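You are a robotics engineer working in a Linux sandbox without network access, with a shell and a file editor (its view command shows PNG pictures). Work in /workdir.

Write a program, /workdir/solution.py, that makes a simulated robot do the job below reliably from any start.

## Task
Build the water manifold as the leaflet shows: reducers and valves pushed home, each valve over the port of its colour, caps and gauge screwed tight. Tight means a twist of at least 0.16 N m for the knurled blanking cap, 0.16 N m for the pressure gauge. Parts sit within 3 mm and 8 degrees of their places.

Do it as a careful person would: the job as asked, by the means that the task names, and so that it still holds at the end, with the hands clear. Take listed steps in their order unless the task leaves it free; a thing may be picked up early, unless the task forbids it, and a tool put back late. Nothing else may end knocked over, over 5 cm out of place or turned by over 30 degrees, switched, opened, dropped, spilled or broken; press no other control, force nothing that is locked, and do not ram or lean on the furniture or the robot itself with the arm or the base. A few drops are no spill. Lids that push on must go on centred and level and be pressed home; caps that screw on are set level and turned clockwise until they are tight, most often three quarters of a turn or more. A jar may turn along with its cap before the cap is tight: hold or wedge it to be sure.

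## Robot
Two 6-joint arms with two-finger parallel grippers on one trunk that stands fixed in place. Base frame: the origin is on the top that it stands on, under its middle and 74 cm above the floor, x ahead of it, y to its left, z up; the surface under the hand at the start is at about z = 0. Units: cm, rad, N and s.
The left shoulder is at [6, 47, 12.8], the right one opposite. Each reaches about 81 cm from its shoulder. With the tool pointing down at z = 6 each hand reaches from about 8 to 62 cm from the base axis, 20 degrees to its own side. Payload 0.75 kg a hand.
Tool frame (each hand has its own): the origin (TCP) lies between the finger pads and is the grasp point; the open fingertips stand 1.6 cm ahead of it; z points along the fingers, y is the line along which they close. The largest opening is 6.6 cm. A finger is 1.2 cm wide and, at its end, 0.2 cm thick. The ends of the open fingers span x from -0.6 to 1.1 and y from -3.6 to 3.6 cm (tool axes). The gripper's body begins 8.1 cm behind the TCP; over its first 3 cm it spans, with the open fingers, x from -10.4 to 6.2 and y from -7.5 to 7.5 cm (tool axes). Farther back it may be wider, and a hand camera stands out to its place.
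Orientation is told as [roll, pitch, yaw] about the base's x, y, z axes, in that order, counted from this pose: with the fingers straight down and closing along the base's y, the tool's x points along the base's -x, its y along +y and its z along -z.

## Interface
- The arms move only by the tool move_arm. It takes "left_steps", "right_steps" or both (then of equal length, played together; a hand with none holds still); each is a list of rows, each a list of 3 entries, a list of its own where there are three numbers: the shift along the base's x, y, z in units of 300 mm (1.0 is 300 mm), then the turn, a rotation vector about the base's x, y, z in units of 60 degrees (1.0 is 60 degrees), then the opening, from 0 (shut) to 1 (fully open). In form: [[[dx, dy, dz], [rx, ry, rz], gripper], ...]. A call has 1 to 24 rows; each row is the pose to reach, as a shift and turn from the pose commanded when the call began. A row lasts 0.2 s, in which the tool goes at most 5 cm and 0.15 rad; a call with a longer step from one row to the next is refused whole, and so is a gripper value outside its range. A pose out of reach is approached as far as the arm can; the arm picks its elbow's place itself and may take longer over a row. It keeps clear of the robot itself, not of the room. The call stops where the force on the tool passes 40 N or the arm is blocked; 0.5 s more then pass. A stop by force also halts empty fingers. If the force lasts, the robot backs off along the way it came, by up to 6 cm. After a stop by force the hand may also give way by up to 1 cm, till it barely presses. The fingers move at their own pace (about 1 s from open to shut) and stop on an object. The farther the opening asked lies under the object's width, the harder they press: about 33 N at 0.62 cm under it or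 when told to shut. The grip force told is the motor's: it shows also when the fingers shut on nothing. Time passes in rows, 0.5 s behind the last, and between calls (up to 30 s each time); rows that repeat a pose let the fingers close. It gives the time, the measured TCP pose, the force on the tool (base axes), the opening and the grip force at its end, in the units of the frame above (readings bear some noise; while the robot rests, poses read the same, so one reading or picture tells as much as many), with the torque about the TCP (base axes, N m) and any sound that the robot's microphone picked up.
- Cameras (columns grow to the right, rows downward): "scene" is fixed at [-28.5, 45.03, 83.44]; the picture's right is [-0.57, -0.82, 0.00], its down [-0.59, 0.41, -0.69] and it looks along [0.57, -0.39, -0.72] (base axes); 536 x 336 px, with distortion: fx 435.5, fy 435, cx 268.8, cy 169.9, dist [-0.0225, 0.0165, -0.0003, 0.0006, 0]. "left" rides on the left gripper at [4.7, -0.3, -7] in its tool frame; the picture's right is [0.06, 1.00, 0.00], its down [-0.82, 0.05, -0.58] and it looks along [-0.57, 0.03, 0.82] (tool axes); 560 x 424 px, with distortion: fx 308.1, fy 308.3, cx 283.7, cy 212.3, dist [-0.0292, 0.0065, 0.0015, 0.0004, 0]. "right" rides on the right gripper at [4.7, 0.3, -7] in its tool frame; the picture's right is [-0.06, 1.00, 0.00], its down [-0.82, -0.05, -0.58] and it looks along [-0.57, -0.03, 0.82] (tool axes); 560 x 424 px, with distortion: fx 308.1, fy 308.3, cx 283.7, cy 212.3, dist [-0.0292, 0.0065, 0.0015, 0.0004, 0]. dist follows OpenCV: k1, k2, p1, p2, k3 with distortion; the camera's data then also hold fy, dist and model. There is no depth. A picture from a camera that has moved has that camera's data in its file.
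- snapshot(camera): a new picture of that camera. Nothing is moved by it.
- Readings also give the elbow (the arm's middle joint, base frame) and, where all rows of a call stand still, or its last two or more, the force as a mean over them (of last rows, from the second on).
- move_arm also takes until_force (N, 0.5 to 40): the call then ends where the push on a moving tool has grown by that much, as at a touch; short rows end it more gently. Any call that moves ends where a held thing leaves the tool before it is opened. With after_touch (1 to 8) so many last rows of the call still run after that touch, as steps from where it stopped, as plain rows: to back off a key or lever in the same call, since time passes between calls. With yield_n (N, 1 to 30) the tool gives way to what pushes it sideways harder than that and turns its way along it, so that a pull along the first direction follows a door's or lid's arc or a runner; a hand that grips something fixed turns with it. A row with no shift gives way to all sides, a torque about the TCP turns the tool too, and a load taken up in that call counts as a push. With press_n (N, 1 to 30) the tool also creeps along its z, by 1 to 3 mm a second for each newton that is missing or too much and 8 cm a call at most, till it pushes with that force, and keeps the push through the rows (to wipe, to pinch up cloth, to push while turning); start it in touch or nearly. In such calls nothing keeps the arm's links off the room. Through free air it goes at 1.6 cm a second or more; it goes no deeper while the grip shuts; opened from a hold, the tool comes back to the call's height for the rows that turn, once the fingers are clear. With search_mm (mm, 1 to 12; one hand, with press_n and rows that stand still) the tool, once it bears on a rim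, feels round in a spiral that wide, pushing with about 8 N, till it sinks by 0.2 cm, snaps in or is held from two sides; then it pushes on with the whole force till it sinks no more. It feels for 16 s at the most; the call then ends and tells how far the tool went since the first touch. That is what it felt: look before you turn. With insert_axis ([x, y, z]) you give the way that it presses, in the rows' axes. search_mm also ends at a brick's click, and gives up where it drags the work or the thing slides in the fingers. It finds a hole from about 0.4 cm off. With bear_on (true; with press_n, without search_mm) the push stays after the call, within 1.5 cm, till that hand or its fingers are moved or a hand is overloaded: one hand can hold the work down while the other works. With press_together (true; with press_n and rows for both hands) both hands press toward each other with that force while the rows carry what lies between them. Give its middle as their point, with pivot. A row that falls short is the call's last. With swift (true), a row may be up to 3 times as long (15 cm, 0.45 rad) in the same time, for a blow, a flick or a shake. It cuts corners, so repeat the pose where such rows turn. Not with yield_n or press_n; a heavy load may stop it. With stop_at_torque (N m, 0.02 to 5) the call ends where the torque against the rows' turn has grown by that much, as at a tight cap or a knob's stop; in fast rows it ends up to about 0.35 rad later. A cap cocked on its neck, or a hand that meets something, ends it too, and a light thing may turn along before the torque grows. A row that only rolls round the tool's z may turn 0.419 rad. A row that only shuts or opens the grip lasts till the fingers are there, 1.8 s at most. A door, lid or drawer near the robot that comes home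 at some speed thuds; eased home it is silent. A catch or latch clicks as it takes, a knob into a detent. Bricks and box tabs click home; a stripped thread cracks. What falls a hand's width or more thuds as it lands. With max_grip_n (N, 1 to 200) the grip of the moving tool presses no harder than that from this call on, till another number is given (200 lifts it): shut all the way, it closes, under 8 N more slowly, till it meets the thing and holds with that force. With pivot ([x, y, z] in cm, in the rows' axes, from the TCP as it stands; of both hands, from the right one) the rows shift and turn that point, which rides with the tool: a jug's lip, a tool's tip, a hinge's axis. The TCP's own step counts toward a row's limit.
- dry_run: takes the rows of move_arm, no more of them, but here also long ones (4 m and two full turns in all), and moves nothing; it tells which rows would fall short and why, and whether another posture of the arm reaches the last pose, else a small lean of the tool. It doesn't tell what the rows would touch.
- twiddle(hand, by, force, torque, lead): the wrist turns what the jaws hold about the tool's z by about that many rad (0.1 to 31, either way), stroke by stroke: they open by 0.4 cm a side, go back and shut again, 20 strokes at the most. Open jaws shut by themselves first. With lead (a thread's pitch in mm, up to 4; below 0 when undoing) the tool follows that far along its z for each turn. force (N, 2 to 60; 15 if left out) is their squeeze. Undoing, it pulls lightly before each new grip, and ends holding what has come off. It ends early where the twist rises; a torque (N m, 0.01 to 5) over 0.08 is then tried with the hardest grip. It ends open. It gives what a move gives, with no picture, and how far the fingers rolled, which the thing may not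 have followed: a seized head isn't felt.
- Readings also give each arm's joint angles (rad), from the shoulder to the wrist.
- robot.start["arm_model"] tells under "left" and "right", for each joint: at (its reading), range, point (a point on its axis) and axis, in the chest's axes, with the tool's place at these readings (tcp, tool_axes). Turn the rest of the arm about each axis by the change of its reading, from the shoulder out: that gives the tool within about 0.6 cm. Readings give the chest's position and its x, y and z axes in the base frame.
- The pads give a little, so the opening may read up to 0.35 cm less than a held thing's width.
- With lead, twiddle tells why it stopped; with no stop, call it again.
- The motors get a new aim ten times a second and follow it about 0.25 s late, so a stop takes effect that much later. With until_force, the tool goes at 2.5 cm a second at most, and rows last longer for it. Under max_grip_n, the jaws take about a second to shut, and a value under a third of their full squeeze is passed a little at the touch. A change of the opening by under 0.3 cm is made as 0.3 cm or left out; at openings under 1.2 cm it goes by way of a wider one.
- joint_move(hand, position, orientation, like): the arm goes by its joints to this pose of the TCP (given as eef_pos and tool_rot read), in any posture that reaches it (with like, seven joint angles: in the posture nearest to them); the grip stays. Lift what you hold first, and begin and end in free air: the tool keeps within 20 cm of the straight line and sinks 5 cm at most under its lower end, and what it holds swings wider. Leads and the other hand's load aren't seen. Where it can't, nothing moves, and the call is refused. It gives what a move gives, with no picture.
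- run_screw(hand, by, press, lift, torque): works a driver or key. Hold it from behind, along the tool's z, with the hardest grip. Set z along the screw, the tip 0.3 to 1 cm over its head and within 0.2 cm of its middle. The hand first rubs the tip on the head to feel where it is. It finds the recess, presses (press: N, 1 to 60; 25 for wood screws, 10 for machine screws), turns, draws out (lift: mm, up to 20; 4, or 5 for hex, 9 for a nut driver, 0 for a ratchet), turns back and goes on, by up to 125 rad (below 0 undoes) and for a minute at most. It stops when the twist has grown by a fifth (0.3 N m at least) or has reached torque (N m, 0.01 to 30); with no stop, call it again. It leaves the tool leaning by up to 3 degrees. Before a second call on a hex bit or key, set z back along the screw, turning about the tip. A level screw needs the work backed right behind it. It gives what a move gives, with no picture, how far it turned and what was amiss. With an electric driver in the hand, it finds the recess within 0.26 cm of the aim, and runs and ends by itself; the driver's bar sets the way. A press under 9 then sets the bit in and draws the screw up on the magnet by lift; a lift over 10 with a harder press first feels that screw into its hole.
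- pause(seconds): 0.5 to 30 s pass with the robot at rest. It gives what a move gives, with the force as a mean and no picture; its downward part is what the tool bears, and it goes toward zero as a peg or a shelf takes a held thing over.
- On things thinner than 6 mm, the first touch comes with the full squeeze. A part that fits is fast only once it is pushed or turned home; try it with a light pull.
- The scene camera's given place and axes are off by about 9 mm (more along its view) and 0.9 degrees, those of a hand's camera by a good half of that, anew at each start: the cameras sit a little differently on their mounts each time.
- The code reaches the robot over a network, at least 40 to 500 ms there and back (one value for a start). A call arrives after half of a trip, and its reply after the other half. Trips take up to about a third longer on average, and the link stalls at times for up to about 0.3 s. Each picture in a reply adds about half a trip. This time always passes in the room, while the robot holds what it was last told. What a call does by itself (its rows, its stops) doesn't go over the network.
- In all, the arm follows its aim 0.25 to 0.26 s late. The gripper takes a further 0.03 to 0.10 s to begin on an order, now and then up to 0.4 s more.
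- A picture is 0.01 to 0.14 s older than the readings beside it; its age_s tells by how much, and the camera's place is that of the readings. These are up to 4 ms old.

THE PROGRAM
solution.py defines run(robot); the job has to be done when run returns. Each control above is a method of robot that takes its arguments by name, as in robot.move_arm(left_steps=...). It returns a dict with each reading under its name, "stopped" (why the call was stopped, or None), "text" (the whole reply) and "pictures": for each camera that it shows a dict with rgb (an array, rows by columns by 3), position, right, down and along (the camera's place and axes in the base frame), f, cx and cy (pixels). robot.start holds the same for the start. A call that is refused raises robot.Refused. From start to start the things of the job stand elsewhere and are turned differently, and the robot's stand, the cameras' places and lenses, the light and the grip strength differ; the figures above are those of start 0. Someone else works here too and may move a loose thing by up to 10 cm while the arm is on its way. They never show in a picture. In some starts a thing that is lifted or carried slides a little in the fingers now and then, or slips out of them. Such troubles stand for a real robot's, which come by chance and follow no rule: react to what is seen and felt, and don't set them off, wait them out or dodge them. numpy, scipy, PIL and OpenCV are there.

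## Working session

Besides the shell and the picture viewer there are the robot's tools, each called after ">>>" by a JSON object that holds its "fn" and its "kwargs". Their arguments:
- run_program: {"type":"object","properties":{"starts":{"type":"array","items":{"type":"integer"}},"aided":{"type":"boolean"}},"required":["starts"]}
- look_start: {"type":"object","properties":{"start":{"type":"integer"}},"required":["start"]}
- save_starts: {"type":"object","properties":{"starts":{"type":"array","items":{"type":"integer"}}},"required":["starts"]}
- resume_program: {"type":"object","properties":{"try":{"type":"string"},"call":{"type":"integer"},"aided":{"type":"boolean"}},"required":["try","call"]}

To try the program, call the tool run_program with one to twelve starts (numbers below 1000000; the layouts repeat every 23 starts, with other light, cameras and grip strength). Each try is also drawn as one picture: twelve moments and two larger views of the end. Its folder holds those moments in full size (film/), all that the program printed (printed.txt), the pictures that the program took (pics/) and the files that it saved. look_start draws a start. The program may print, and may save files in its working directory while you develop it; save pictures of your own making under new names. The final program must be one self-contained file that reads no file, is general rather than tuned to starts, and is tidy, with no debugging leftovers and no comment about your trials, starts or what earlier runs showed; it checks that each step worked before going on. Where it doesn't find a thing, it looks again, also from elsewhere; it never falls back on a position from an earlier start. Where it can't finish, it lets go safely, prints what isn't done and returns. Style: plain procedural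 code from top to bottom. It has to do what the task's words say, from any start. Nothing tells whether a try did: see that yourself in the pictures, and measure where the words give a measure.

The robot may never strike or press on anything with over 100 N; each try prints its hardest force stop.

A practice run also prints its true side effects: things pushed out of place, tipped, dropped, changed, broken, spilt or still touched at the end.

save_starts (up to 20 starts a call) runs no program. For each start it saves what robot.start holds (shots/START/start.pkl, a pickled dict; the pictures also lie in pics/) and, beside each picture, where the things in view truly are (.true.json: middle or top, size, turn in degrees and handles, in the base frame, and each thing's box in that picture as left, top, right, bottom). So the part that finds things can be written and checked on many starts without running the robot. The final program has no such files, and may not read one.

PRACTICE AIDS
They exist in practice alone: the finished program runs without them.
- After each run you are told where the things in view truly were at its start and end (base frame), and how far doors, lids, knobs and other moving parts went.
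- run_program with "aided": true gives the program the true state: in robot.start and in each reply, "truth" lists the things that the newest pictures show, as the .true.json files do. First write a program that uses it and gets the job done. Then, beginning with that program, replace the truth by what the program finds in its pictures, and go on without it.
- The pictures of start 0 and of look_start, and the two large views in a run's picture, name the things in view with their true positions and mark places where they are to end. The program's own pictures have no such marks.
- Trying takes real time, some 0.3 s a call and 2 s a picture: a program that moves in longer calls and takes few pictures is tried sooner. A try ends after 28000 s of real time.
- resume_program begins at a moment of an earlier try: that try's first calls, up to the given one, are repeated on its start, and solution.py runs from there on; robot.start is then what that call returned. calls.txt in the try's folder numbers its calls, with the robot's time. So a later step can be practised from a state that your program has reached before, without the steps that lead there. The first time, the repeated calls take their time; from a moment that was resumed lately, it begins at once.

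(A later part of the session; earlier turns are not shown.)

```bash
cd /workdir && cat src/80_handle.py src/90_run.py
```

```text
# ---------------------------------------------------------------- picking, moving and handing over

SURE = 0.4


def grip(job, hand, width):
    """Shut the fingers; tells whether they met a thing of about this width."""
    return abs(set_opening(job, hand, 0) - (width - 0.12)) < 0.4


def look_at_held(job, hand):
    """Measure how the held part sits in the fingers now; returns the view, with that part masked."""
    held = job[hand]["holds"]
    if job["reply"][hand + "_grip_width"] < 0.8:
        raise RuntimeError(f"the {label(held['name'])} slipped out of the {hand} hand")
    view = look(job, hand)
    for scale in (1, 2.5):
        pose, sureness = locate(view, held["name"], chain(view["tool"], held["pose"]), view["tool"][1],
                                scale * np.array([0.3, 0.08, 0.3]), scale * np.array([1.5, 6, 2]))
        if sureness > SURE:
            held["pose"] = chain(reverse(view["tool"]), pose)
            mask_balls(view, spine(dict(held, pose=pose)))
            return view
    raise RuntimeError(f"the {label(held['name'])} isn't seen in the {hand} hand")


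def withdraw(job, hand, opening, distance):
    """Let go, and draw the hand back along its fingers."""
    relax(job, hand)
    set_opening(job, hand, opening)
    job[hand]["holds"] = None
    slide(job, hand, -distance * tool_pose(job, hand)[1][:, 2], 1.5)


def choose_grasp(job, parts, hands, to_move):
    """The best of all grasps of these parts with these hands, as (hand, part, to_move, grasp), or None."""
    options = [(hand, part, to_move, best_grasp(job, hand, part, to_move, surroundings(job, part)))
               for part in parts for hand in hands]
    return min([option for option in options if option[3]], key=lambda option: option[3]["cost"], default=None)


def find_again(job, hand, part):
    """Look for a loose part where it was seen last; returns it as it lies now, or None."""
    view = look(job, hand)
    update_parts(job, view, part["pose"][0])
    near = [other for other in job["parts"]
            if other["name"] == part["name"] and np.linalg.norm(other["pose"][0] - part["pose"][0]) < 3]
    for candidate in near:
        pose, sureness = locate_resting(view, candidate)
        if sureness > SURE:
            candidate["pose"] = pose
            return candidate
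        job["parts"] = [other for other in job["parts"] if other is not candidate]
    job["refuted"].append((part["name"], part["pose"][0]))
    return None


def drag(job, hand, part, grasp):
    """Pinch a part that lies too close to the arm's foot or to the manifold, and pull it a little away from there."""
    pos, rot = part["pose"]
    outward = (pos - shoulder(hand)) * [1, 1, 0]
    away = 3 * unit(outward if np.linalg.norm(outward) < 20 else (pos - on_manifold(job["manifold"], [0, 0, 0])) * [1, 0, 0])
    set_opening(job, hand, 0)
    slide(job, hand, away, 0.4)
    withdraw(job, hand, grasp["opening"], HOVER)
    find_again(job, hand, dict(part, pose=(pos + away, rot)))


def take(job, hand, part, to_move, grasp):
    """Take a loose part off the bench, unless it has been moved or can only be dragged into the open."""
    for _ in range(3):
        hover = backed(grasp["pose"], HOVER)
        set_opening(job, hand, grasp["opening"])
        travel(job, hand, hover)
        part = find_again(job, hand, part)
        grasp = part and best_grasp(job, hand, part, to_move, surroundings(job, part))
        if not grasp:
            return
        if np.linalg.norm(turn_vector(hover[1].T @ grasp["pose"][1])) < 0.2:
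            break
    set_opening(job, hand, grasp["opening"])
    settle(job, hand, *backed(grasp["pose"], HOVER), 1.0)
    settle(job, hand, *backed(grasp["pose"], 2.6), 0.3)
    seen, sureness = locate_resting(look(job, hand), part)
    moved = seen[0] - part["pose"][0]
    there = sureness > SURE and np.linalg.norm(moved) < 0.7
    there = there and settle(job, hand, grasp["pose"][0] + moved, grasp["pose"][1]) < 0.4
    if there and grasp["drag"]:
        drag(job, hand, part, grasp)
    elif not (there and grip(job, hand, grasp["width"])):
        withdraw(job, hand, grasp["opening"], HOVER)
    else:
        job["parts"] = [other for other in job["parts"] if other is not part]
        purpose = "move" if to_move else "pass" if kind_of(part["name"]) in LYING else "mount"
        job[hand]["holds"] = dict(name=part["name"], pose=grasp["in_hand"], lay=part["pose"], opening=grasp["opening"],
                                  purpose=purpose, offers=0)
        slide(job, hand, 3 * UP)
        slide(job, hand, -5 * grasp["pose"][1][:, 2], 1.5)
        look_at_held(job, hand)


def pick(job, hand, part, to_move, grasp):
    """Try a grasp, and remember it if it has come to nothing."""
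    park(job, OTHER[hand])
    try:
        take(job, hand, part, to_move, grasp)
    finally:
        job[hand]["missed"] = [] if job[hand]["holds"] else job[hand]["missed"] + [grasp["pose"]]


def laying_pose(held):
    """The held part on the bench: as it lay or, where the hand can't get so low, leaning so that it tips over."""
    def height(rot, balls):
        pos, axes = chain((np.zeros(3), rot), reverse(held["pose"]))
        return np.max(balls[:, 3] - balls[:, :3] @ axes[2] - pos[2])

    gripper, rest = hand_balls(held["opening"]), held["lay"][0][2]
    if height(held["lay"][1], gripper) < rest + 0.3:
        return held["lay"]
    rots = [TOOL_DOWN @ turn_y(pitch) @ held["pose"][1] for pitch in (0.7, -0.7, 0)]
    poses = [(max(height(rot, np.r_[gripper, spine(held)]), rest) * UP, rot) for rot in rots]
    return min(poses, key=lambda pose: pose[0][2])


def put_down(job, hand, takers):
    """Lay the held part on a free spot from which one of the takers can pick it for use."""
    held = job[hand]["holds"]
    for _ in range(3):
        world = surroundings(job, more=[seated_part(job, name, station) for name, station in STEPS])
        pose = free_place(job, hand, dict(held, pose=laying_pose(held)), held["pose"], held["opening"], takers, world)
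        if pose is None:
            break
        travel(job, hand, backed(chain(pose, reverse(held["pose"])), HOVER))
        update_parts(job, look_at_held(job, hand), pose[0])
        placed = dict(name=held["name"], pose=pose)
        if gap_between(spine(placed), surroundings(job)[1]) > 1.2:
            tool = chain(pose, reverse(held["pose"]))
            settle(job, hand, *backed(tool, 2), 0.5)
            down = settle(job, hand, *tool, 0.2, 2) < 0.45
            if down:
                job["parts"].append(placed)
                return withdraw(job, hand, held["opening"], HOVER)
            job["scenery"].append(box(pose[0], [2, 2, 1]))  # something unseen is in the way
            relax(job, hand)
            slide(job, hand, HOVER * UP)
    raise RuntimeError(f"no free spot for the {label(held['name'])}")


def clear_the_way(job):
    """Move the parts that the hands could no longer get at once the manifold is built up."""
    stacks = [seated_part(job, name, station) for name, station in STEPS]

    def hemmed_in(part):
        grasps = [best_grasp(job, hand, part, False, surroundings(job, part, stacks)) for hand in SIDE]
        return part["name"] != "gauge" and not any(grasp and grasp["cost"] < 16 for grasp in grasps)

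    for _ in range(10):
        for hand in SIDE:
            if job[hand]["holds"]:
                name = job[hand]["holds"]["name"]
                put_down(job, hand, pickers(job, name, name) if name in COLOURS else list(SIDE))
        choice = choose_grasp(job, [part for part in job["parts"] if hemmed_in(part)], SIDE, True)
        if choice is None:
            return
        pick(job, *choice)


def hand_over(job, giver):
    """Pass a reducer or valve to the other hand, which takes it end on by its upper end."""
    taker, held = OTHER[giver], job[giver]["holds"]
    name = held["name"]
    width = TOP_WIDTH[kind_of(name)]
    pose, side = plan_hand_over(job, giver)
    travel(job, giver, pose)
    look_at_held(job, giver)
    part = chain(tool_pose(job, giver), held["pose"])
    set_opening(job, taker, width + 2.1)
    travel(job, taker, backed(taker_pose(name, part, side), 7))
    for back, spread in ((3.4, 0.4), (0, 0.2)):
        part, sureness = locate(look(job, taker), name, part, part[1], [spread] * 3, [2, 2, 3])
        if sureness < SURE:
            raise RuntimeError(f"the {taker} hand doesn't see the {label(name)} that is held out to it")
        settle(job, taker, *backed(taker_pose(name, part, side), back), 0.15 + 0.04 * back)
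    if not grip(job, taker, width):
        withdraw(job, taker, width + 2.1, 7)
        raise RuntimeError(f"the {taker} hand missed the {label(name)}")
    job[taker]["holds"] = dict(held, pose=chain(reverse(taker_pose(name, part, side)), part), opening=width + 2.1,
                               purpose="mount", offers=0)
    withdraw(job, giver, job["reply"][giver + "_grip_width"] + 1.8, 7)
    park(job, giver)


def fetch(job, name, station):
    """Get a part upright into a hand that reaches the station; returns that hand."""
    hands = pickers(job, name, station)
    for _ in range(10):
        holder = next((hand for hand in SIDE if job[hand]["holds"]), None)
        parts = [part for part in job["parts"] if part["name"] == name]
        if holder is None and not parts:
            search(job, name)
        elif holder is None:
            choice = choose_grasp(job, parts, hands, False) or choose_grasp(job, parts, SIDE, True)
            if choice is None:
                raise RuntimeError(f"the {label(name)} can't be gripped where it lies")
            pick(job, *choice)
        elif job[holder]["holds"]["purpose"] == "move" or job[holder]["holds"]["offers"] == 2:
            put_down(job, holder, hands)
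        elif job[holder]["holds"]["purpose"] == "pass":
            job[holder]["holds"]["offers"] += 1
            hand_over(job, holder)
        else:
            return holder
    raise RuntimeError(f"the {label(name)} couldn't be picked up")


# ---------------------------------------------------------------- the job


def new_job(robot):
    unseen_bench = box([24.5, 0, 0], [12.5, 33, 8])
    job = dict(robot=robot, reply=robot.start, heard="", manifold=None, parts=[], mounted=[], done=[], refuted=[], rounds=0,
               scenery=STAND + [UNSEEN_LEAFLET, unseen_bench])
    for hand in SIDE:
        job[hand] = dict(offset=np.zeros(6), mount=np.zeros(6), gain=np.ones(3), holds=None, opening=FULL_OPENING, missed=[])
    return job


def mount(job, name, station):
    """Do one step of the leaflet, or what is left of it."""
    part = top_part(job, station)
    if part is None or part["name"] != name:
        part = set_on(job, fetch(job, name, station), station)
    if kind_of(name) in LYING:
        push_home(job, part["hand"], part)
    else:
        screw_tight(job, part["hand"], part)
    job["done"].append((name, station))


def back_off(job):
    """After a mishap: take the hands off the work, and forget a part that is no longer held."""
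    for hand in SIDE:
        relax(job, hand)
        if job[hand]["holds"] and job["reply"][hand + "_grip_width"] < 0.8:
            job[hand]["holds"] = None
        if not job[hand]["holds"] and job[hand]["opening"] == 0:
            set_opening(job, hand, job["reply"][hand + "_grip_width"] + 1.6)
        if clearance(surroundings(job), present_balls(job, hand, joints(job, hand))) < 2:
            slide(job, hand, -5 * tool_pose(job, hand)[1][:, 2], 1.5)


def persist(job, step, *arguments):
    """Carry out a step, and take it up again after each mishap, a few times over."""
    for attempt in range(6):
        try:
            if attempt:
                back_off(job)
                if not any(job[hand]["holds"] for hand in SIDE) and job["manifold"] is not None:
                    look_round(job)
            return step(job, *arguments)
        except (RuntimeError, job["robot"].Refused) as mishap:
            print("mishap:", mishap)
    raise RuntimeError("too many mishaps in one step")


def let_go(job):
    """Put down what is still held, and take both hands away."""
    for hand in SIDE:
        if job[hand]["holds"]:
            put_down(job, hand, [])
    for hand in SIDE:
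        park(job, hand)


def run(robot):
    job = new_job(robot)
    try:
        persist(job, first_survey)
        persist(job, clear_the_way)
        for name, station in STEPS:
            persist(job, mount, name, station)
    except RuntimeError as trouble:
        print("giving up:", trouble)
    try:
        back_off(job)
        persist(job, let_go)
    except (RuntimeError, robot.Refused) as trouble:
        print("the hands aren't clear:", trouble)
    undone = [f"{label(name)} ({station})" for name, station in STEPS if (name, station) not in job["done"]]
    print("not done: " + ", ".join(undone) if undone else "the manifold is built")
```

```bash
cd /workdir && ls runs | tail -20; cat runs/046*/out.txt | cut -c1-220; cat runs/045*/out.txt | cut -c1-220
```

```text
043_start45
043_start46
043_start47
043_start48
043_start49
043_start50
044_start100
044_start101
044_start102
044_start103
044_start104
044_start105
044_start106
044_start107
044_start108
044_start109
044_start110
044_start111
045_start107
046_start107
   1  685.2 start tcp [17.13 15.35 13.47] z [-0.04 -0.06] q5 1.20 F [ 1 -1  6] tw -0.02 w 1.36  | (10.5, 1)
   2  688.3 strain left 10rows -> True [1] tcp [17.05 15.49 12.17] z [-0.05 -0.05] q5 1.19 F [-1  1  1] tw 0.01 w 1.36 
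   3  688.3 down tcp [17.05 15.49 12.17] z [-0.05 -0.05] q5 1.19 F [-1  1  1] tw 0.01 w 1.36  | (9.2, 2)
   4  691.4 strain left 10rows -> True [1] tcp [17.17 15.4  11.55] z [-0.04 -0.06] q5 1.19 F [ 2 -6 23] tw -0.04 w 1.36 
   5  691.4 down tcp [17.17 15.4  11.55] z [-0.04 -0.06] q5 1.19 F [ 2 -6 23] tw -0.04 w 1.36  | (8.8, 0)
   7  695.1 step tcp [17.21 15.39 11.47] z [-0.04 -0.06] q5 1.18 F [ 0  2 23] tw -0.17 w 1.36  | (8.8, 0)
   9  698.8 step tcp [17.22 15.38 11.3 ] z [-0.04 -0.06] q5 1.18 F [ 1 -3 25] tw -0.20 w 1.36  | (8.8, 1)
  10  698.8    reply: None snap
  11  702.5 step tcp [17.26 15.39 11.21] z [-0.03 -0.06] q5 1.16 F [-1  6 27] tw -0.28 w 1.36 snap | (8.7, 0)
  14  705.9 settle left [17.16 15.43 11.75] -> 0.110 [1] tcp [17.17 15.51 11.76] z [-0.05 -0.06] q5 1.19 F [-3  7 -4] tw -0.07 w 2.96 
  16  708.4 strain left 3rows -> True [1] tcp [17.18 15.46 11.81] z [-0.05 -0.06] q5 1.20 F [  2  -4 -10] tw 0.16 w 1.36 
  17  708.4 pull4 tcp [17.18 15.46 11.81] z [-0.05 -0.06] q5 1.20 F [  2  -4 -10] tw 0.16 w 1.36  | (8.7, 0)
  18  709.9 strain left 3rows -> True [1] tcp [17.19 15.43 11.79] z [-0.04 -0.06] q5 1.20 F [  6 -10  -7] tw -0.01 w 1.36 
  19  709.9 pull8 tcp [17.19 15.43 11.79] z [-0.04 -0.06] q5 1.20 F [  6 -10  -7] tw -0.01 w 1.36  | (8.7, 0)
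  20  709.9    reply: None pop
  20  711.4 strain left 3rows -> True [1] tcp [17.29 15.27 12.53] z [-0.04 -0.08] q5 1.20 F [ -1   4 -11] tw 0.03 w 1.36 pop
  21  711.4 pull12 tcp [17.29 15.27 12.53] z [-0.04 -0.08] q5 1.20 F [ -1   4 -11] tw 0.03 w 1.36 pop | (9.4, 3)
  21  711.4 settle left [17.13 15.35 12.6 ] 0.300 -> 0.247 [0] tcp [17.29 15.27 12.53] z [-0.04 -0.08] q5 1.20 F [ -1   4 -11] tw 0.03 w 1.36 pop
  22  711.4 out tcp [17.29 15.27 12.53] z [-0.04 -0.08] q5 1.20 F [ -1   4 -11] tw 0.03 w 1.36 pop | (9.4, 3)
  23  715.0 strain left 10rows -> True [1] tcp [17.19 15.36 11.89] z [-0.04 -0.06] q5 1.19 F [ 0  3 14] tw -0.06 w 1.36 
  24  715.0 down tcp [17.19 15.36 11.89] z [-0.04 -0.06] q5 1.19 F [ 0  3 14] tw -0.06 w 1.36  | (8.8, 1)
  25  717.8 strain left 10rows -> True [1] tcp [17.2  15.35 11.84] z [-0.04 -0.07] q5 1.19 F [ 1 -1 21] tw -0.01 w 1.36 
  26  717.8 down tcp [17.2  15.35 11.84] z [-0.04 -0.07] q5 1.19 F [ 1 -1 21] tw -0.01 w 1.36  | (8.8, 1)
  28  721.5 press10 tcp [17.2  15.44 11.83] z [-0.04 -0.06] q5 1.18 F [ 0  2 15] tw -0.07 w 1.36  | (8.8, 1)
  30  725.2 press14 tcp [17.21 15.42 11.75] z [-0.04 -0.06] q5 1.18 F [-2  5 18] tw -0.08 w 1.36  | (8.8, 1)
  32  728.9 press18 tcp [17.26 15.35 11.61] z [-0.04 -0.07] q5 1.18 F [ 0  3 21] tw -0.09 w 1.36  | (8.8, 1)
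  33  728.9    reply: None snap
  34  732.6 press22 tcp [17.21 15.45 11.18] z [-0.04 -0.07] q5 1.16 F [-1  6 24] tw -0.21 w 1.36 snap | (8.7, 0)
  38  737.1 settle left [17.16 15.43 11.75] -> 0.060 [2] tcp [17.14 15.47 11.74] z [-0.05 -0.06] q5 1.19 F [-2  4 -4] tw -0.05 w 2.96 
  40  739.8 strain left 3rows -> True [1] tcp [17.12 15.43 11.87] z [-0.05 -0.06] q5 1.19 F [  1   0 -11] tw 0.05 w 1.36 
  41  739.8 pull4 tcp [17.12 15.43 11.87] z [-0.05 -0.06] q5 1.19 F [  1   0 -11] tw 0.05 w 1.36  | (8.7, 0)
  42  741.3 strain left 3rows -> True [1] tcp [17.14 15.46 11.82] z [-0.05 -0.06] q5 1.19 F [ 4 -5 -9] tw -0.02 w 1.36 
  43  741.3 pull8 tcp [17.14 15.46 11.82] z [-0.05 -0.06] q5 1.19 F [ 4 -5 -9] tw -0.02 w 1.36  | (8.7, 0)
  44  742.8 strain left 3rows -> True [1] tcp [17.12 15.45 11.89] z [-0.05 -0.06] q5 1.19 F [  4  -8 -13] tw 0.00 w 1.36 
  45  742.8 pull12 tcp [17.12 15.45 11.89] z [-0.05 -0.06] q5 1.19 F [  4  -8 -13] tw 0.00 w 1.36  | (8.7, 0)
  46  742.8    reply: None pop
  46  744.3 strain left 3rows -> True [1] tcp [17.41 15.24 12.99] z [-0.03 -0.09] q5 1.20 F [ -2   8 -11] tw 0.04 w 1.40 pop
  47  744.3 pull16 tcp [17.41 15.24 12.99] z [-0.03 -0.09] q5 1.20 F [ -2   8 -11] tw 0.04 w 1.40 pop | (9.7, 4)
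  49  746.7 settle left [17.13 15.35 12.6 ] 0.300 -> 0.183 [2] tcp [17.27 15.26 12.68] z [-0.04 -0.06] q5 1.20 F [-3 10 -2] tw 0.02 w 1.36 
  50  746.7 out tcp [17.27 15.26 12.68] z [-0.04 -0.06] q5 1.20 F [-3 10 -2] tw 0.02 w 1.36  | (9.4, 3)
  51  749.8 strain left 10rows -> True [1] tcp [17.03 15.36 12.04] z [-0.04 -0.06] q5 1.20 F [ 4 -5 19] tw -0.06 w 1.36 
  52  749.8 down tcp [17.03 15.36 12.04] z [-0.04 -0.06] q5 1.20 F [ 4 -5 19] tw -0.06 w 1.36  | (8.8, 0)
  53  752.7 strain left 10rows -> True [1] tcp [17.21 15.38 11.98] z [-0.04 -0.06] q5 1.19 F [ 0  2 21] tw -0.05 w 1.36 
  54  752.7 down tcp [17.21 15.38 11.98] z [-0.04 -0.06] q5 1.19 F [ 0  2 21] tw -0.05 w 1.36  | (8.8, 1)
  56  756.4 step tcp [17.26 15.37 11.78] z [-0.04 -0.07] q5 1.17 F [ 1  2 21] tw -0.10 w 1.36  | (8.8, 2)
  58  760.0 step tcp [17.26 15.37 11.6 ] z [-0.04 -0.07] q5 1.17 F [-2  4 22] tw -0.09 w 1.36  | (8.8, 1)
  60  763.8 step tcp [17.34 15.37 11.37] z [-0.04 -0.07] q5 1.17 F [ 0  3 21] tw -0.08 w 1.36  | (8.8, 1)
  61  763.8    reply: None snap
  62  767.4 step tcp [17.31 15.43 11.17] z [-0.04 -0.07] q5 1.15 F [-2  8 24] tw -0.29 w 1.36 snap | (8.7, 0)
  65  770.9 settle left [17.16 15.43 11.75] -> 0.061 [1] tcp [17.15 15.46 11.67] z [-0.04 -0.06] q5 1.19 F [-2  7 -4] tw -0.05 w 2.96 
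  67  773.5 strain left 3rows -> True [1] tcp [17.16 15.42 11.72] z [-0.04 -0.06] q5 1.19 F [ 4 -8 -7] tw -0.06 w 1.36 
  68  773.5 pull4 tcp [17.16 15.42 11.72] z [-0.04 -0.06] q5 1.19 F [ 4 -8 -7] tw -0.06 w 1.36  | (8.7, 0)
  69  773.5    reply: None pop
  69  775.1 strain left 3rows -> True [1] tcp [17.21 15.31 12.4 ] z [-0.04 -0.07] q5 1.20 F [ 2  0 -8] tw 0.03 w 1.36 pop
  70  775.1 pull8 tcp [17.21 15.31 12.4 ] z [-0.04 -0.07] q5 1.20 F [ 2  0 -8] tw 0.03 w 1.36 pop | (9.3, 2)
  70  775.1 settle left [17.13 15.35 12.6 ] 0.300 -> 0.197 [0] tcp [17.21 15.31 12.4 ] z [-0.04 -0.07] q5 1.20 F [ 2  0 -8] tw 0.03 w 1.36 pop
  71  775.1 out tcp [17.21 15.31 12.4 ] z [-0.04 -0.07] q5 1.20 F [ 2  0 -8] tw 0.03 w 1.36 pop | (9.3, 2)
  72  778.6 strain left 10rows -> True [1] tcp [17.18 15.39 11.8 ] z [-0.04 -0.06] q5 1.20 F [-1 -1 18] tw -0.06 w 1.36 
  73  778.6 down tcp [17.18 15.39 11.8 ] z [-0.04 -0.06] q5 1.20 F [-1 -1 18] tw -0.06 w 1.36  | (8.8, 1)
  74  781.5 strain left 10rows -> True [1] tcp [17.17 15.38 11.75] z [-0.04 -0.06] q5 1.18 F [-1  4 15] tw -0.04 w 1.36 
  75  781.5 down tcp [17.17 15.38 11.75] z [-0.04 -0.06] q5 1.18 F [-1  4 15] tw -0.04 w 1.36  | (8.8, 1)
  77  785.2 press10 tcp [17.13 15.39 11.68] z [-0.04 -0.05] q5 1.18 F [-2  7 12] tw -0.00 w 1.36  | (8.8, 1)
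  79  788.9 press14 tcp [17.18 15.29 11.65] z [-0.04 -0.06] q5 1.18 F [-2  4 20] tw -0.06 w 1.36  | (8.8, 1)
  81  792.6 press18 tcp [17.27 15.35 11.43] z [-0.03 -0.06] q5 1.18 F [ 0  2 26] tw -0.09 w 1.36  | (8.8, 2)
  82  792.6    reply: None snap
  83  796.3 press22 tcp [17.27 15.41 11.19] z [-0.03 -0.06] q5 1.16 F [-3  9 27] tw -0.24 w 1.36 snap | (8.7, 0)
  86  799.9 settle left [17.16 15.43 11.75] -> 0.125 [1] tcp [17.07 15.46 11.6 ] z [-0.05 -0.05] q5 1.19 F [ 0  3 -6] tw -0.07 w 2.96 
  88  802.4 strain left 3rows -> True [1] tcp [17.13 15.41 11.66] z [-0.05 -0.06] q5 1.19 F [ 1  1 -6] tw -0.04 w 1.36 
  89  802.4 pull4 tcp [17.13 15.41 11.66] z [-0.05 -0.06] q5 1.19 F [ 1  1 -6] tw -0.04 w 1.36  | (8.7, 0)
  90  803.9 strain left 3rows -> True [1] tcp [17.13 15.41 11.66] z [-0.05 -0.06] q5 1.19 F [  1   0 -14] tw -0.03 w 1.36 
  91  803.9 pull8 tcp [17.13 15.41 11.66] z [-0.05 -0.06] q5 1.19 F [  1   0 -14] tw -0.03 w 1.36  | (8.7, 0)
  92  803.9    reply: None pop
  92  805.4 strain left 3rows -> True [1] tcp [17.16 15.22 12.33] z [-0.04 -0.07] q5 1.20 F [ 2  2 -7] tw 0.11 w 1.36 pop
  93  805.4 pull12 tcp [17.16 15.22 12.33] z [-0.04 -0.07] q5 1.20 F [ 2  2 -7] tw 0.11 w 1.36 pop | (9.3, 3)
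  93  805.4 settle left [17.13 15.35 12.6 ] 0.300 -> 0.231 [0] tcp [17.16 15.22 12.33] z [-0.04 -0.07] q5 1.20 F [ 2  2 -7] tw 0.11 w 1.36 pop
  94  805.4 out tcp [17.16 15.22 12.33] z [-0.04 -0.07] q5 1.20 F [ 2  2 -7] tw 0.11 w 1.36 pop | (9.3, 3)
   1  685.2 start tcp [17.13 15.35 13.47] z [-0.04 -0.06] q5 1.20 F [ 1 -1  6] tw -0.02 w 1.36  [0.3, 0.08, -0.04] | ([17.9, 15.9, 10.5], 1, -177.0)
   2  689.1 strain left 15rows -> True [1] tcp [16.91 15.47 12.23] z [-0.05 -0.04] q5 1.18 F [-1 -1  1] tw -0.13 w 1.36 
   3  689.1 F13 True tcp [16.91 15.47 12.23] z [-0.05 -0.04] q5 1.18 F [-1 -1  1] tw -0.13 w 1.36  [-0.05, -0.03, -0.13] | ([17.9, 16.0, 9.3], 3, 173.0)
   4  690.2 strain left 1rows -> True [1] tcp [16.91 15.47 12.23] z [-0.05 -0.04] q5 1.19 F [ 1 -4  0] tw -0.09 w 1.36 
   5  694.1 strain left 15rows -> True [1] tcp [17.14 15.49 11.5 ] z [-0.05 -0.05] q5 1.19 F [ 1 -5 24] tw -0.14 w 1.36 
   6  694.1 F16 True tcp [17.14 15.49 11.5 ] z [-0.05 -0.05] q5 1.19 F [ 1 -5 24] tw -0.14 w 1.36  [0.16, -0.2, -0.14] | ([18.0, 16.0, 8.8], 0, 169.0)
   7  695.5 strain left 1rows -> True [1] tcp [17.15 15.43 11.62] z [-0.04 -0.05] q5 1.19 F [-1  0 11] tw -0.03 w 1.36 
   8  699.2 strain left 15rows -> True [1] tcp [17.19 15.43 11.31] z [-0.04 -0.06] q5 1.18 F [-2  2 25] tw -0.07 w 1.36 
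   9  699.2 F19 True tcp [17.19 15.43 11.31] z [-0.04 -0.06] q5 1.18 F [-2  2 25] tw -0.07 w 1.36  [0.06, -0.03, -0.07] | ([18.1, 16.0, 8.8], 1, 168.0)
  10  699.2    reply: None snap
  10  700.3 strain left 1rows -> True [1] tcp [17.16 15.43 11.17] z [-0.04 -0.05] q5 1.19 F [-3  5 12] tw -0.14 w 1.36 snap
  11  704.0 strain left 15rows -> True [1] tcp [17.21 15.42 11.17] z [-0.03 -0.07] q5 1.16 F [-1  2 38] tw -0.30 w 1.36 
  12  704.0 F22 True tcp [17.21 15.42 11.17] z [-0.03 -0.07] q5 1.16 F [-1  2 38] tw -0.30 w 1.36  [0.7, 0.09, -0.33] | ([18.0, 16.0, 8.7], 0, 168.0)
```

```bash
cd /workdir && grep -n "TOP_WIDTH\|BOTTOM\|SEATED\|LYING\|SHAPES =" src/*.py | head -40; grep -n -A14 "def taker_pose" src/*.py; grep -n -A8 "def seated_part" src/*.py; grep -n -A25 "^def look(" src/*.py; cat g.sh lg.sh; grep -c . runs/044_start107/calls.txt; sed -n 330,365p runs/044_start107/calls.txt | cut -c1-200
```

```text
src/40_parts.py:8:SHAPES = dict(reducer=[(-3.66, 0.11, 1.08), (0.43, 3.7, 0.735)], plugged=[(-1.35, 0.11, 1.08), (0.43, 3.7, 0.735)],
src/40_parts.py:11:BOTTOM = dict(gauge=-1.6, reducer=-3.7, valve=-2.78, cap=-0.8)
src/40_parts.py:12:TOP_WIDTH = dict(reducer=1.5, valve=2.6, cap=3.2, gauge=5.0)  # what the fingers span on a part's upper end
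src/40_parts.py:15:WITH_LEVER, LYING, ALIKE = ("valve", "capped"), ("reducer", "valve"), ("reducer", "cap")
src/40_parts.py:150:    along = unit(part["pose"][1][:, 2 if kind in LYING else 0] * [1, 1, 0])
src/50_find.py:79:        low, high, radius = SHAPES[kind][0][0], SHAPES[kind][-1][1], TOP_WIDTH[kind] / 2
src/60_clear.py:5:SEATED = dict(gauge=6.6, reducer=8.7, valve=13.2, cap=15.6)  # height of each part's middle when it is home
src/60_clear.py:38:    pos = on_manifold(job["manifold"], [0, STATIONS[station], SEATED[kind_of(name)]])
src/70_plan.py:14:    if kind not in LYING:
src/70_plan.py:46:    lying = kind_of(part["name"]) in LYING
src/70_plan.py:89:    pos = seated_part(job, name, station)["pose"][0] + (7.5 if kind_of(name) in LYING else 5.5) * UP
src/70_plan.py:95:    return [OTHER[hand] if kind_of(name) in LYING else hand for hand in SIDE if reaches(job, hand, name, station)]
src/70_plan.py:120:                if options and kind_of(part["name"]) not in LYING:
src/80_handle.py:96:        purpose = "move" if to_move else "pass" if kind_of(part["name"]) in LYING else "mount"
src/80_handle.py:174:    width = TOP_WIDTH[kind_of(name)]
src/85_mount.py:17:    own = frame(rot[:, 2] if kind in LYING else -UP, rot[:, 0] if kind == "valve" else np.array([1.0, 0, 0]))
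src/85_mount.py:21:    return foot - tool @ (pos + BOTTOM[kind] * rot[:, 2]), tool
src/85_mount.py:87:        touch, rot = upright(job, hand, mouth + aside, kind_of(held["name"]) not in LYING)
src/85_mount.py:120:    if kind_of(name) in LYING:
src/85_mount.py:122:        withdraw(job, hand, TOP_WIDTH[kind_of(name)] + 2.1, 4)
src/85_mount.py:176:    width = TOP_WIDTH[part["name"]]
src/85_mount.py:267:        yaw, plainness = lever_yaw(view, cap["station"], pos + shift - (SEATED["cap"] - SEATED["valve"]) * UP)
src/85_mount.py:290:    withdraw(job, hand, TOP_WIDTH["cap"] + 1.6, 4)
src/85_mount.py:299:    withdraw(job, hand, TOP_WIDTH["cap"] + 1.6, 4)
src/85_mount.py:335:            set_opening(job, hand, TOP_WIDTH[name] + 1.6)
src/90_run.py:20:    if kind_of(name) in LYING:
src/70_plan.py:127:def taker_pose(name, part_pose, side=1):
src/70_plan.py-128-    """The pose of a hand that holds a reducer or valve by its upper end, with its camera on the part's +x side."""
src/70_plan.py-129-    kind = kind_of(name)
src/70_plan.py-130-    return chain(part_pose, (np.array([-0.15 * side, 0, 2.5 if kind == "reducer" else 2.7]), np.diag([side, -side, -1.0])))
src/70_plan.py-131-
src/70_plan.py-132-
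src/70_plan.py-133-def plan_hand_over(job, giver):
src/70_plan.py-134-    """Where the giver is to hold its part out, and on which side of it the taker's camera is to be."""
src/70_plan.py-135-    taker, held, world = OTHER[giver], job[giver]["holds"], surroundings(job)
src/70_plan.py-136-    plans = []
src/70_plan.py-137-    for x, z, azimuth, tilt in itertools.product((30, 25, 35), (24, 28), (-25, -45, 0), (45, 35, 55)):
src/70_plan.py-138-        toward = turn_z(np.radians(azimuth) * SIDE[giver]) @ [0, -SIDE[giver], 0]
src/70_plan.py-139-        axis = toward * np.sin(np.radians(tilt)) + UP * np.cos(np.radians(tilt))
src/70_plan.py-140-        own = frame(held["pose"][1][:, 2], np.array([0, 0, 1.0]))
src/70_plan.py-141-        rot = frame(axis, toward) @ own.T
src/60_clear.py:36:def seated_part(job, name, station):
src/60_clear.py-37-    """A part where it is to end; a valve's lever points to the labels."""
src/60_clear.py-38-    pos = on_manifold(job["manifold"], [0, STATIONS[station], SEATED[kind_of(name)]])
src/60_clear.py-39-    return dict(name=name, station=station, pose=(pos, turn_z(job["manifold"][2] + np.pi)))
src/60_clear.py-40-
src/60_clear.py-41-
src/60_clear.py-42-def surroundings(job, without=None, more=()):
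src/60_clear.py-43-    """The boxes and balls on the bench, leaving out one loose part or counting in parts yet to be mounted."""
src/60_clear.py-44-    boxes = list(job["scenery"])
src/20_camera.py:82:def look(job, hand):
src/20_camera.py-83-    view = take_picture(job, hand)
src/20_camera.py-84-    seat_camera(view, job[hand]["seat"])
src/20_camera.py-85-    mask_fingers(place_camera(view, job[hand]["offset"], job[hand]["mount"]))
src/20_camera.py-86-    return view
src/20_camera.py-87-
src/20_camera.py-88-
src/20_camera.py-89-def project(view, points):
src/20_camera.py-90-    """Pixels of points in the base frame; those behind the camera land far outside the picture."""
src/20_camera.py-91-    local = (points - view["eye"]) @ view["axes"]
src/20_camera.py-92-    a, b = (np.clip(local[..., k] / np.maximum(local[..., 2], 1e-3), -3, 3) for k in (0, 1))
src/20_camera.py-93-    k1, k2, p1, p2 = view["dist"][:4]
src/20_camera.py-94-    r = a * a + b * b
src/20_camera.py-95-    gain = 1 + k1 * r + k2 * r * r
src/20_camera.py-96-    bent = np.stack([a * gain + 2 * p1 * a * b + p2 * (r + 2 * a * a),
src/20_camera.py-97-                     b * gain + 2 * p2 * a * b + p1 * (r + 2 * b * b)], -1)
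src/20_camera.py-98-    return bent * np.diag(view["lens"])[:2] + view["lens"][:2, 2]
src/20_camera.py-99-
src/20_camera.py-100-
src/20_camera.py-101-def on_level(view, pixels, height):
src/20_camera.py-102-    """Where the rays through these pixels meet a level plane."""
src/20_camera.py-103-    flat = cv2.undistortPoints(np.asarray(pixels, float).reshape(-1, 1, 2), view["lens"], view["dist"])[:, 0]
src/20_camera.py-104-    rays = np.c_[flat, np.ones(len(flat))] @ view["axes"].T
src/20_camera.py-105-    return view["eye"] + rays * ((height - view["eye"][2]) / np.minimum(rays[:, 2], -0.05))[:, None]
src/20_camera.py-106-
src/20_camera.py-107-
#!/bin/bash
# g.sh RUNGLOB PATTERN: compact grep of logs
for d in /workdir/runs/$1; do echo "== ${d##*/}"; grep -h -E "$2" $d/out.txt | sed -E 's/ +/ /g; s/\[ /[/g; s/ \]/]/g; s/the commanded pose is.*one//; s/\(the readings[^)]*\)//' | sed -E "${3:-s/^//}" | cut -c1-${W:-200}; done
#!/bin/bash
# lg.sh RUN FROMCALL [TOCALL]: the newest stretch of a run's log
awk -v a=${2:-0} -v b=${3:-99999} '$1 ~ /^[0-9]+$/ {c=$1; if (c<last) n=0; last=c} c>=a && c<=b {L[n++]=$0} END{for(i=0;i<n;i++) print L[i]}' /workdir/runs/$1/out.txt | sed -E 's/ +/ /g; s/\[ /[/g; s/ \]/]/g; s/the commanded pose is.*one//' | cut -c1-${W:-210}
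1828
330 679.5 s move_arm
331 680.7 s move_arm
332 682.0 s move_arm
333 683.1 s move_arm
334 684.1 s move_arm
335 685.2 s move_arm
336 689.2 s move_arm
337 693.2 s move_arm
338 697.1 s move_arm
339 701.0 s move_arm
340 702.0 s move_arm
341 703.1 s move_arm
342 705.0 s move_arm
343 706.2 s move_arm
344 707.5 s move_arm
345 707.6 s snapshot
346 709.5 s move_arm
347 710.8 s move_arm
348 712.7 s move_arm
349 713.7 s move_arm
350 716.8 s move_arm
351 719.9 s move_arm
352 722.9 s move_arm
353 724.0 s move_arm
354 725.0 s move_arm
355 727.3 s move_arm
356 728.6 s move_arm
357 729.6 s move_arm
358 729.8 s snapshot
359 733.0 s move_arm
360 735.7 s move_arm
361 735.9 s snapshot
362 738.1 s move_arm
363 740.5 s move_arm
364 740.7 s snapshot
365 743.3 s move_arm
```

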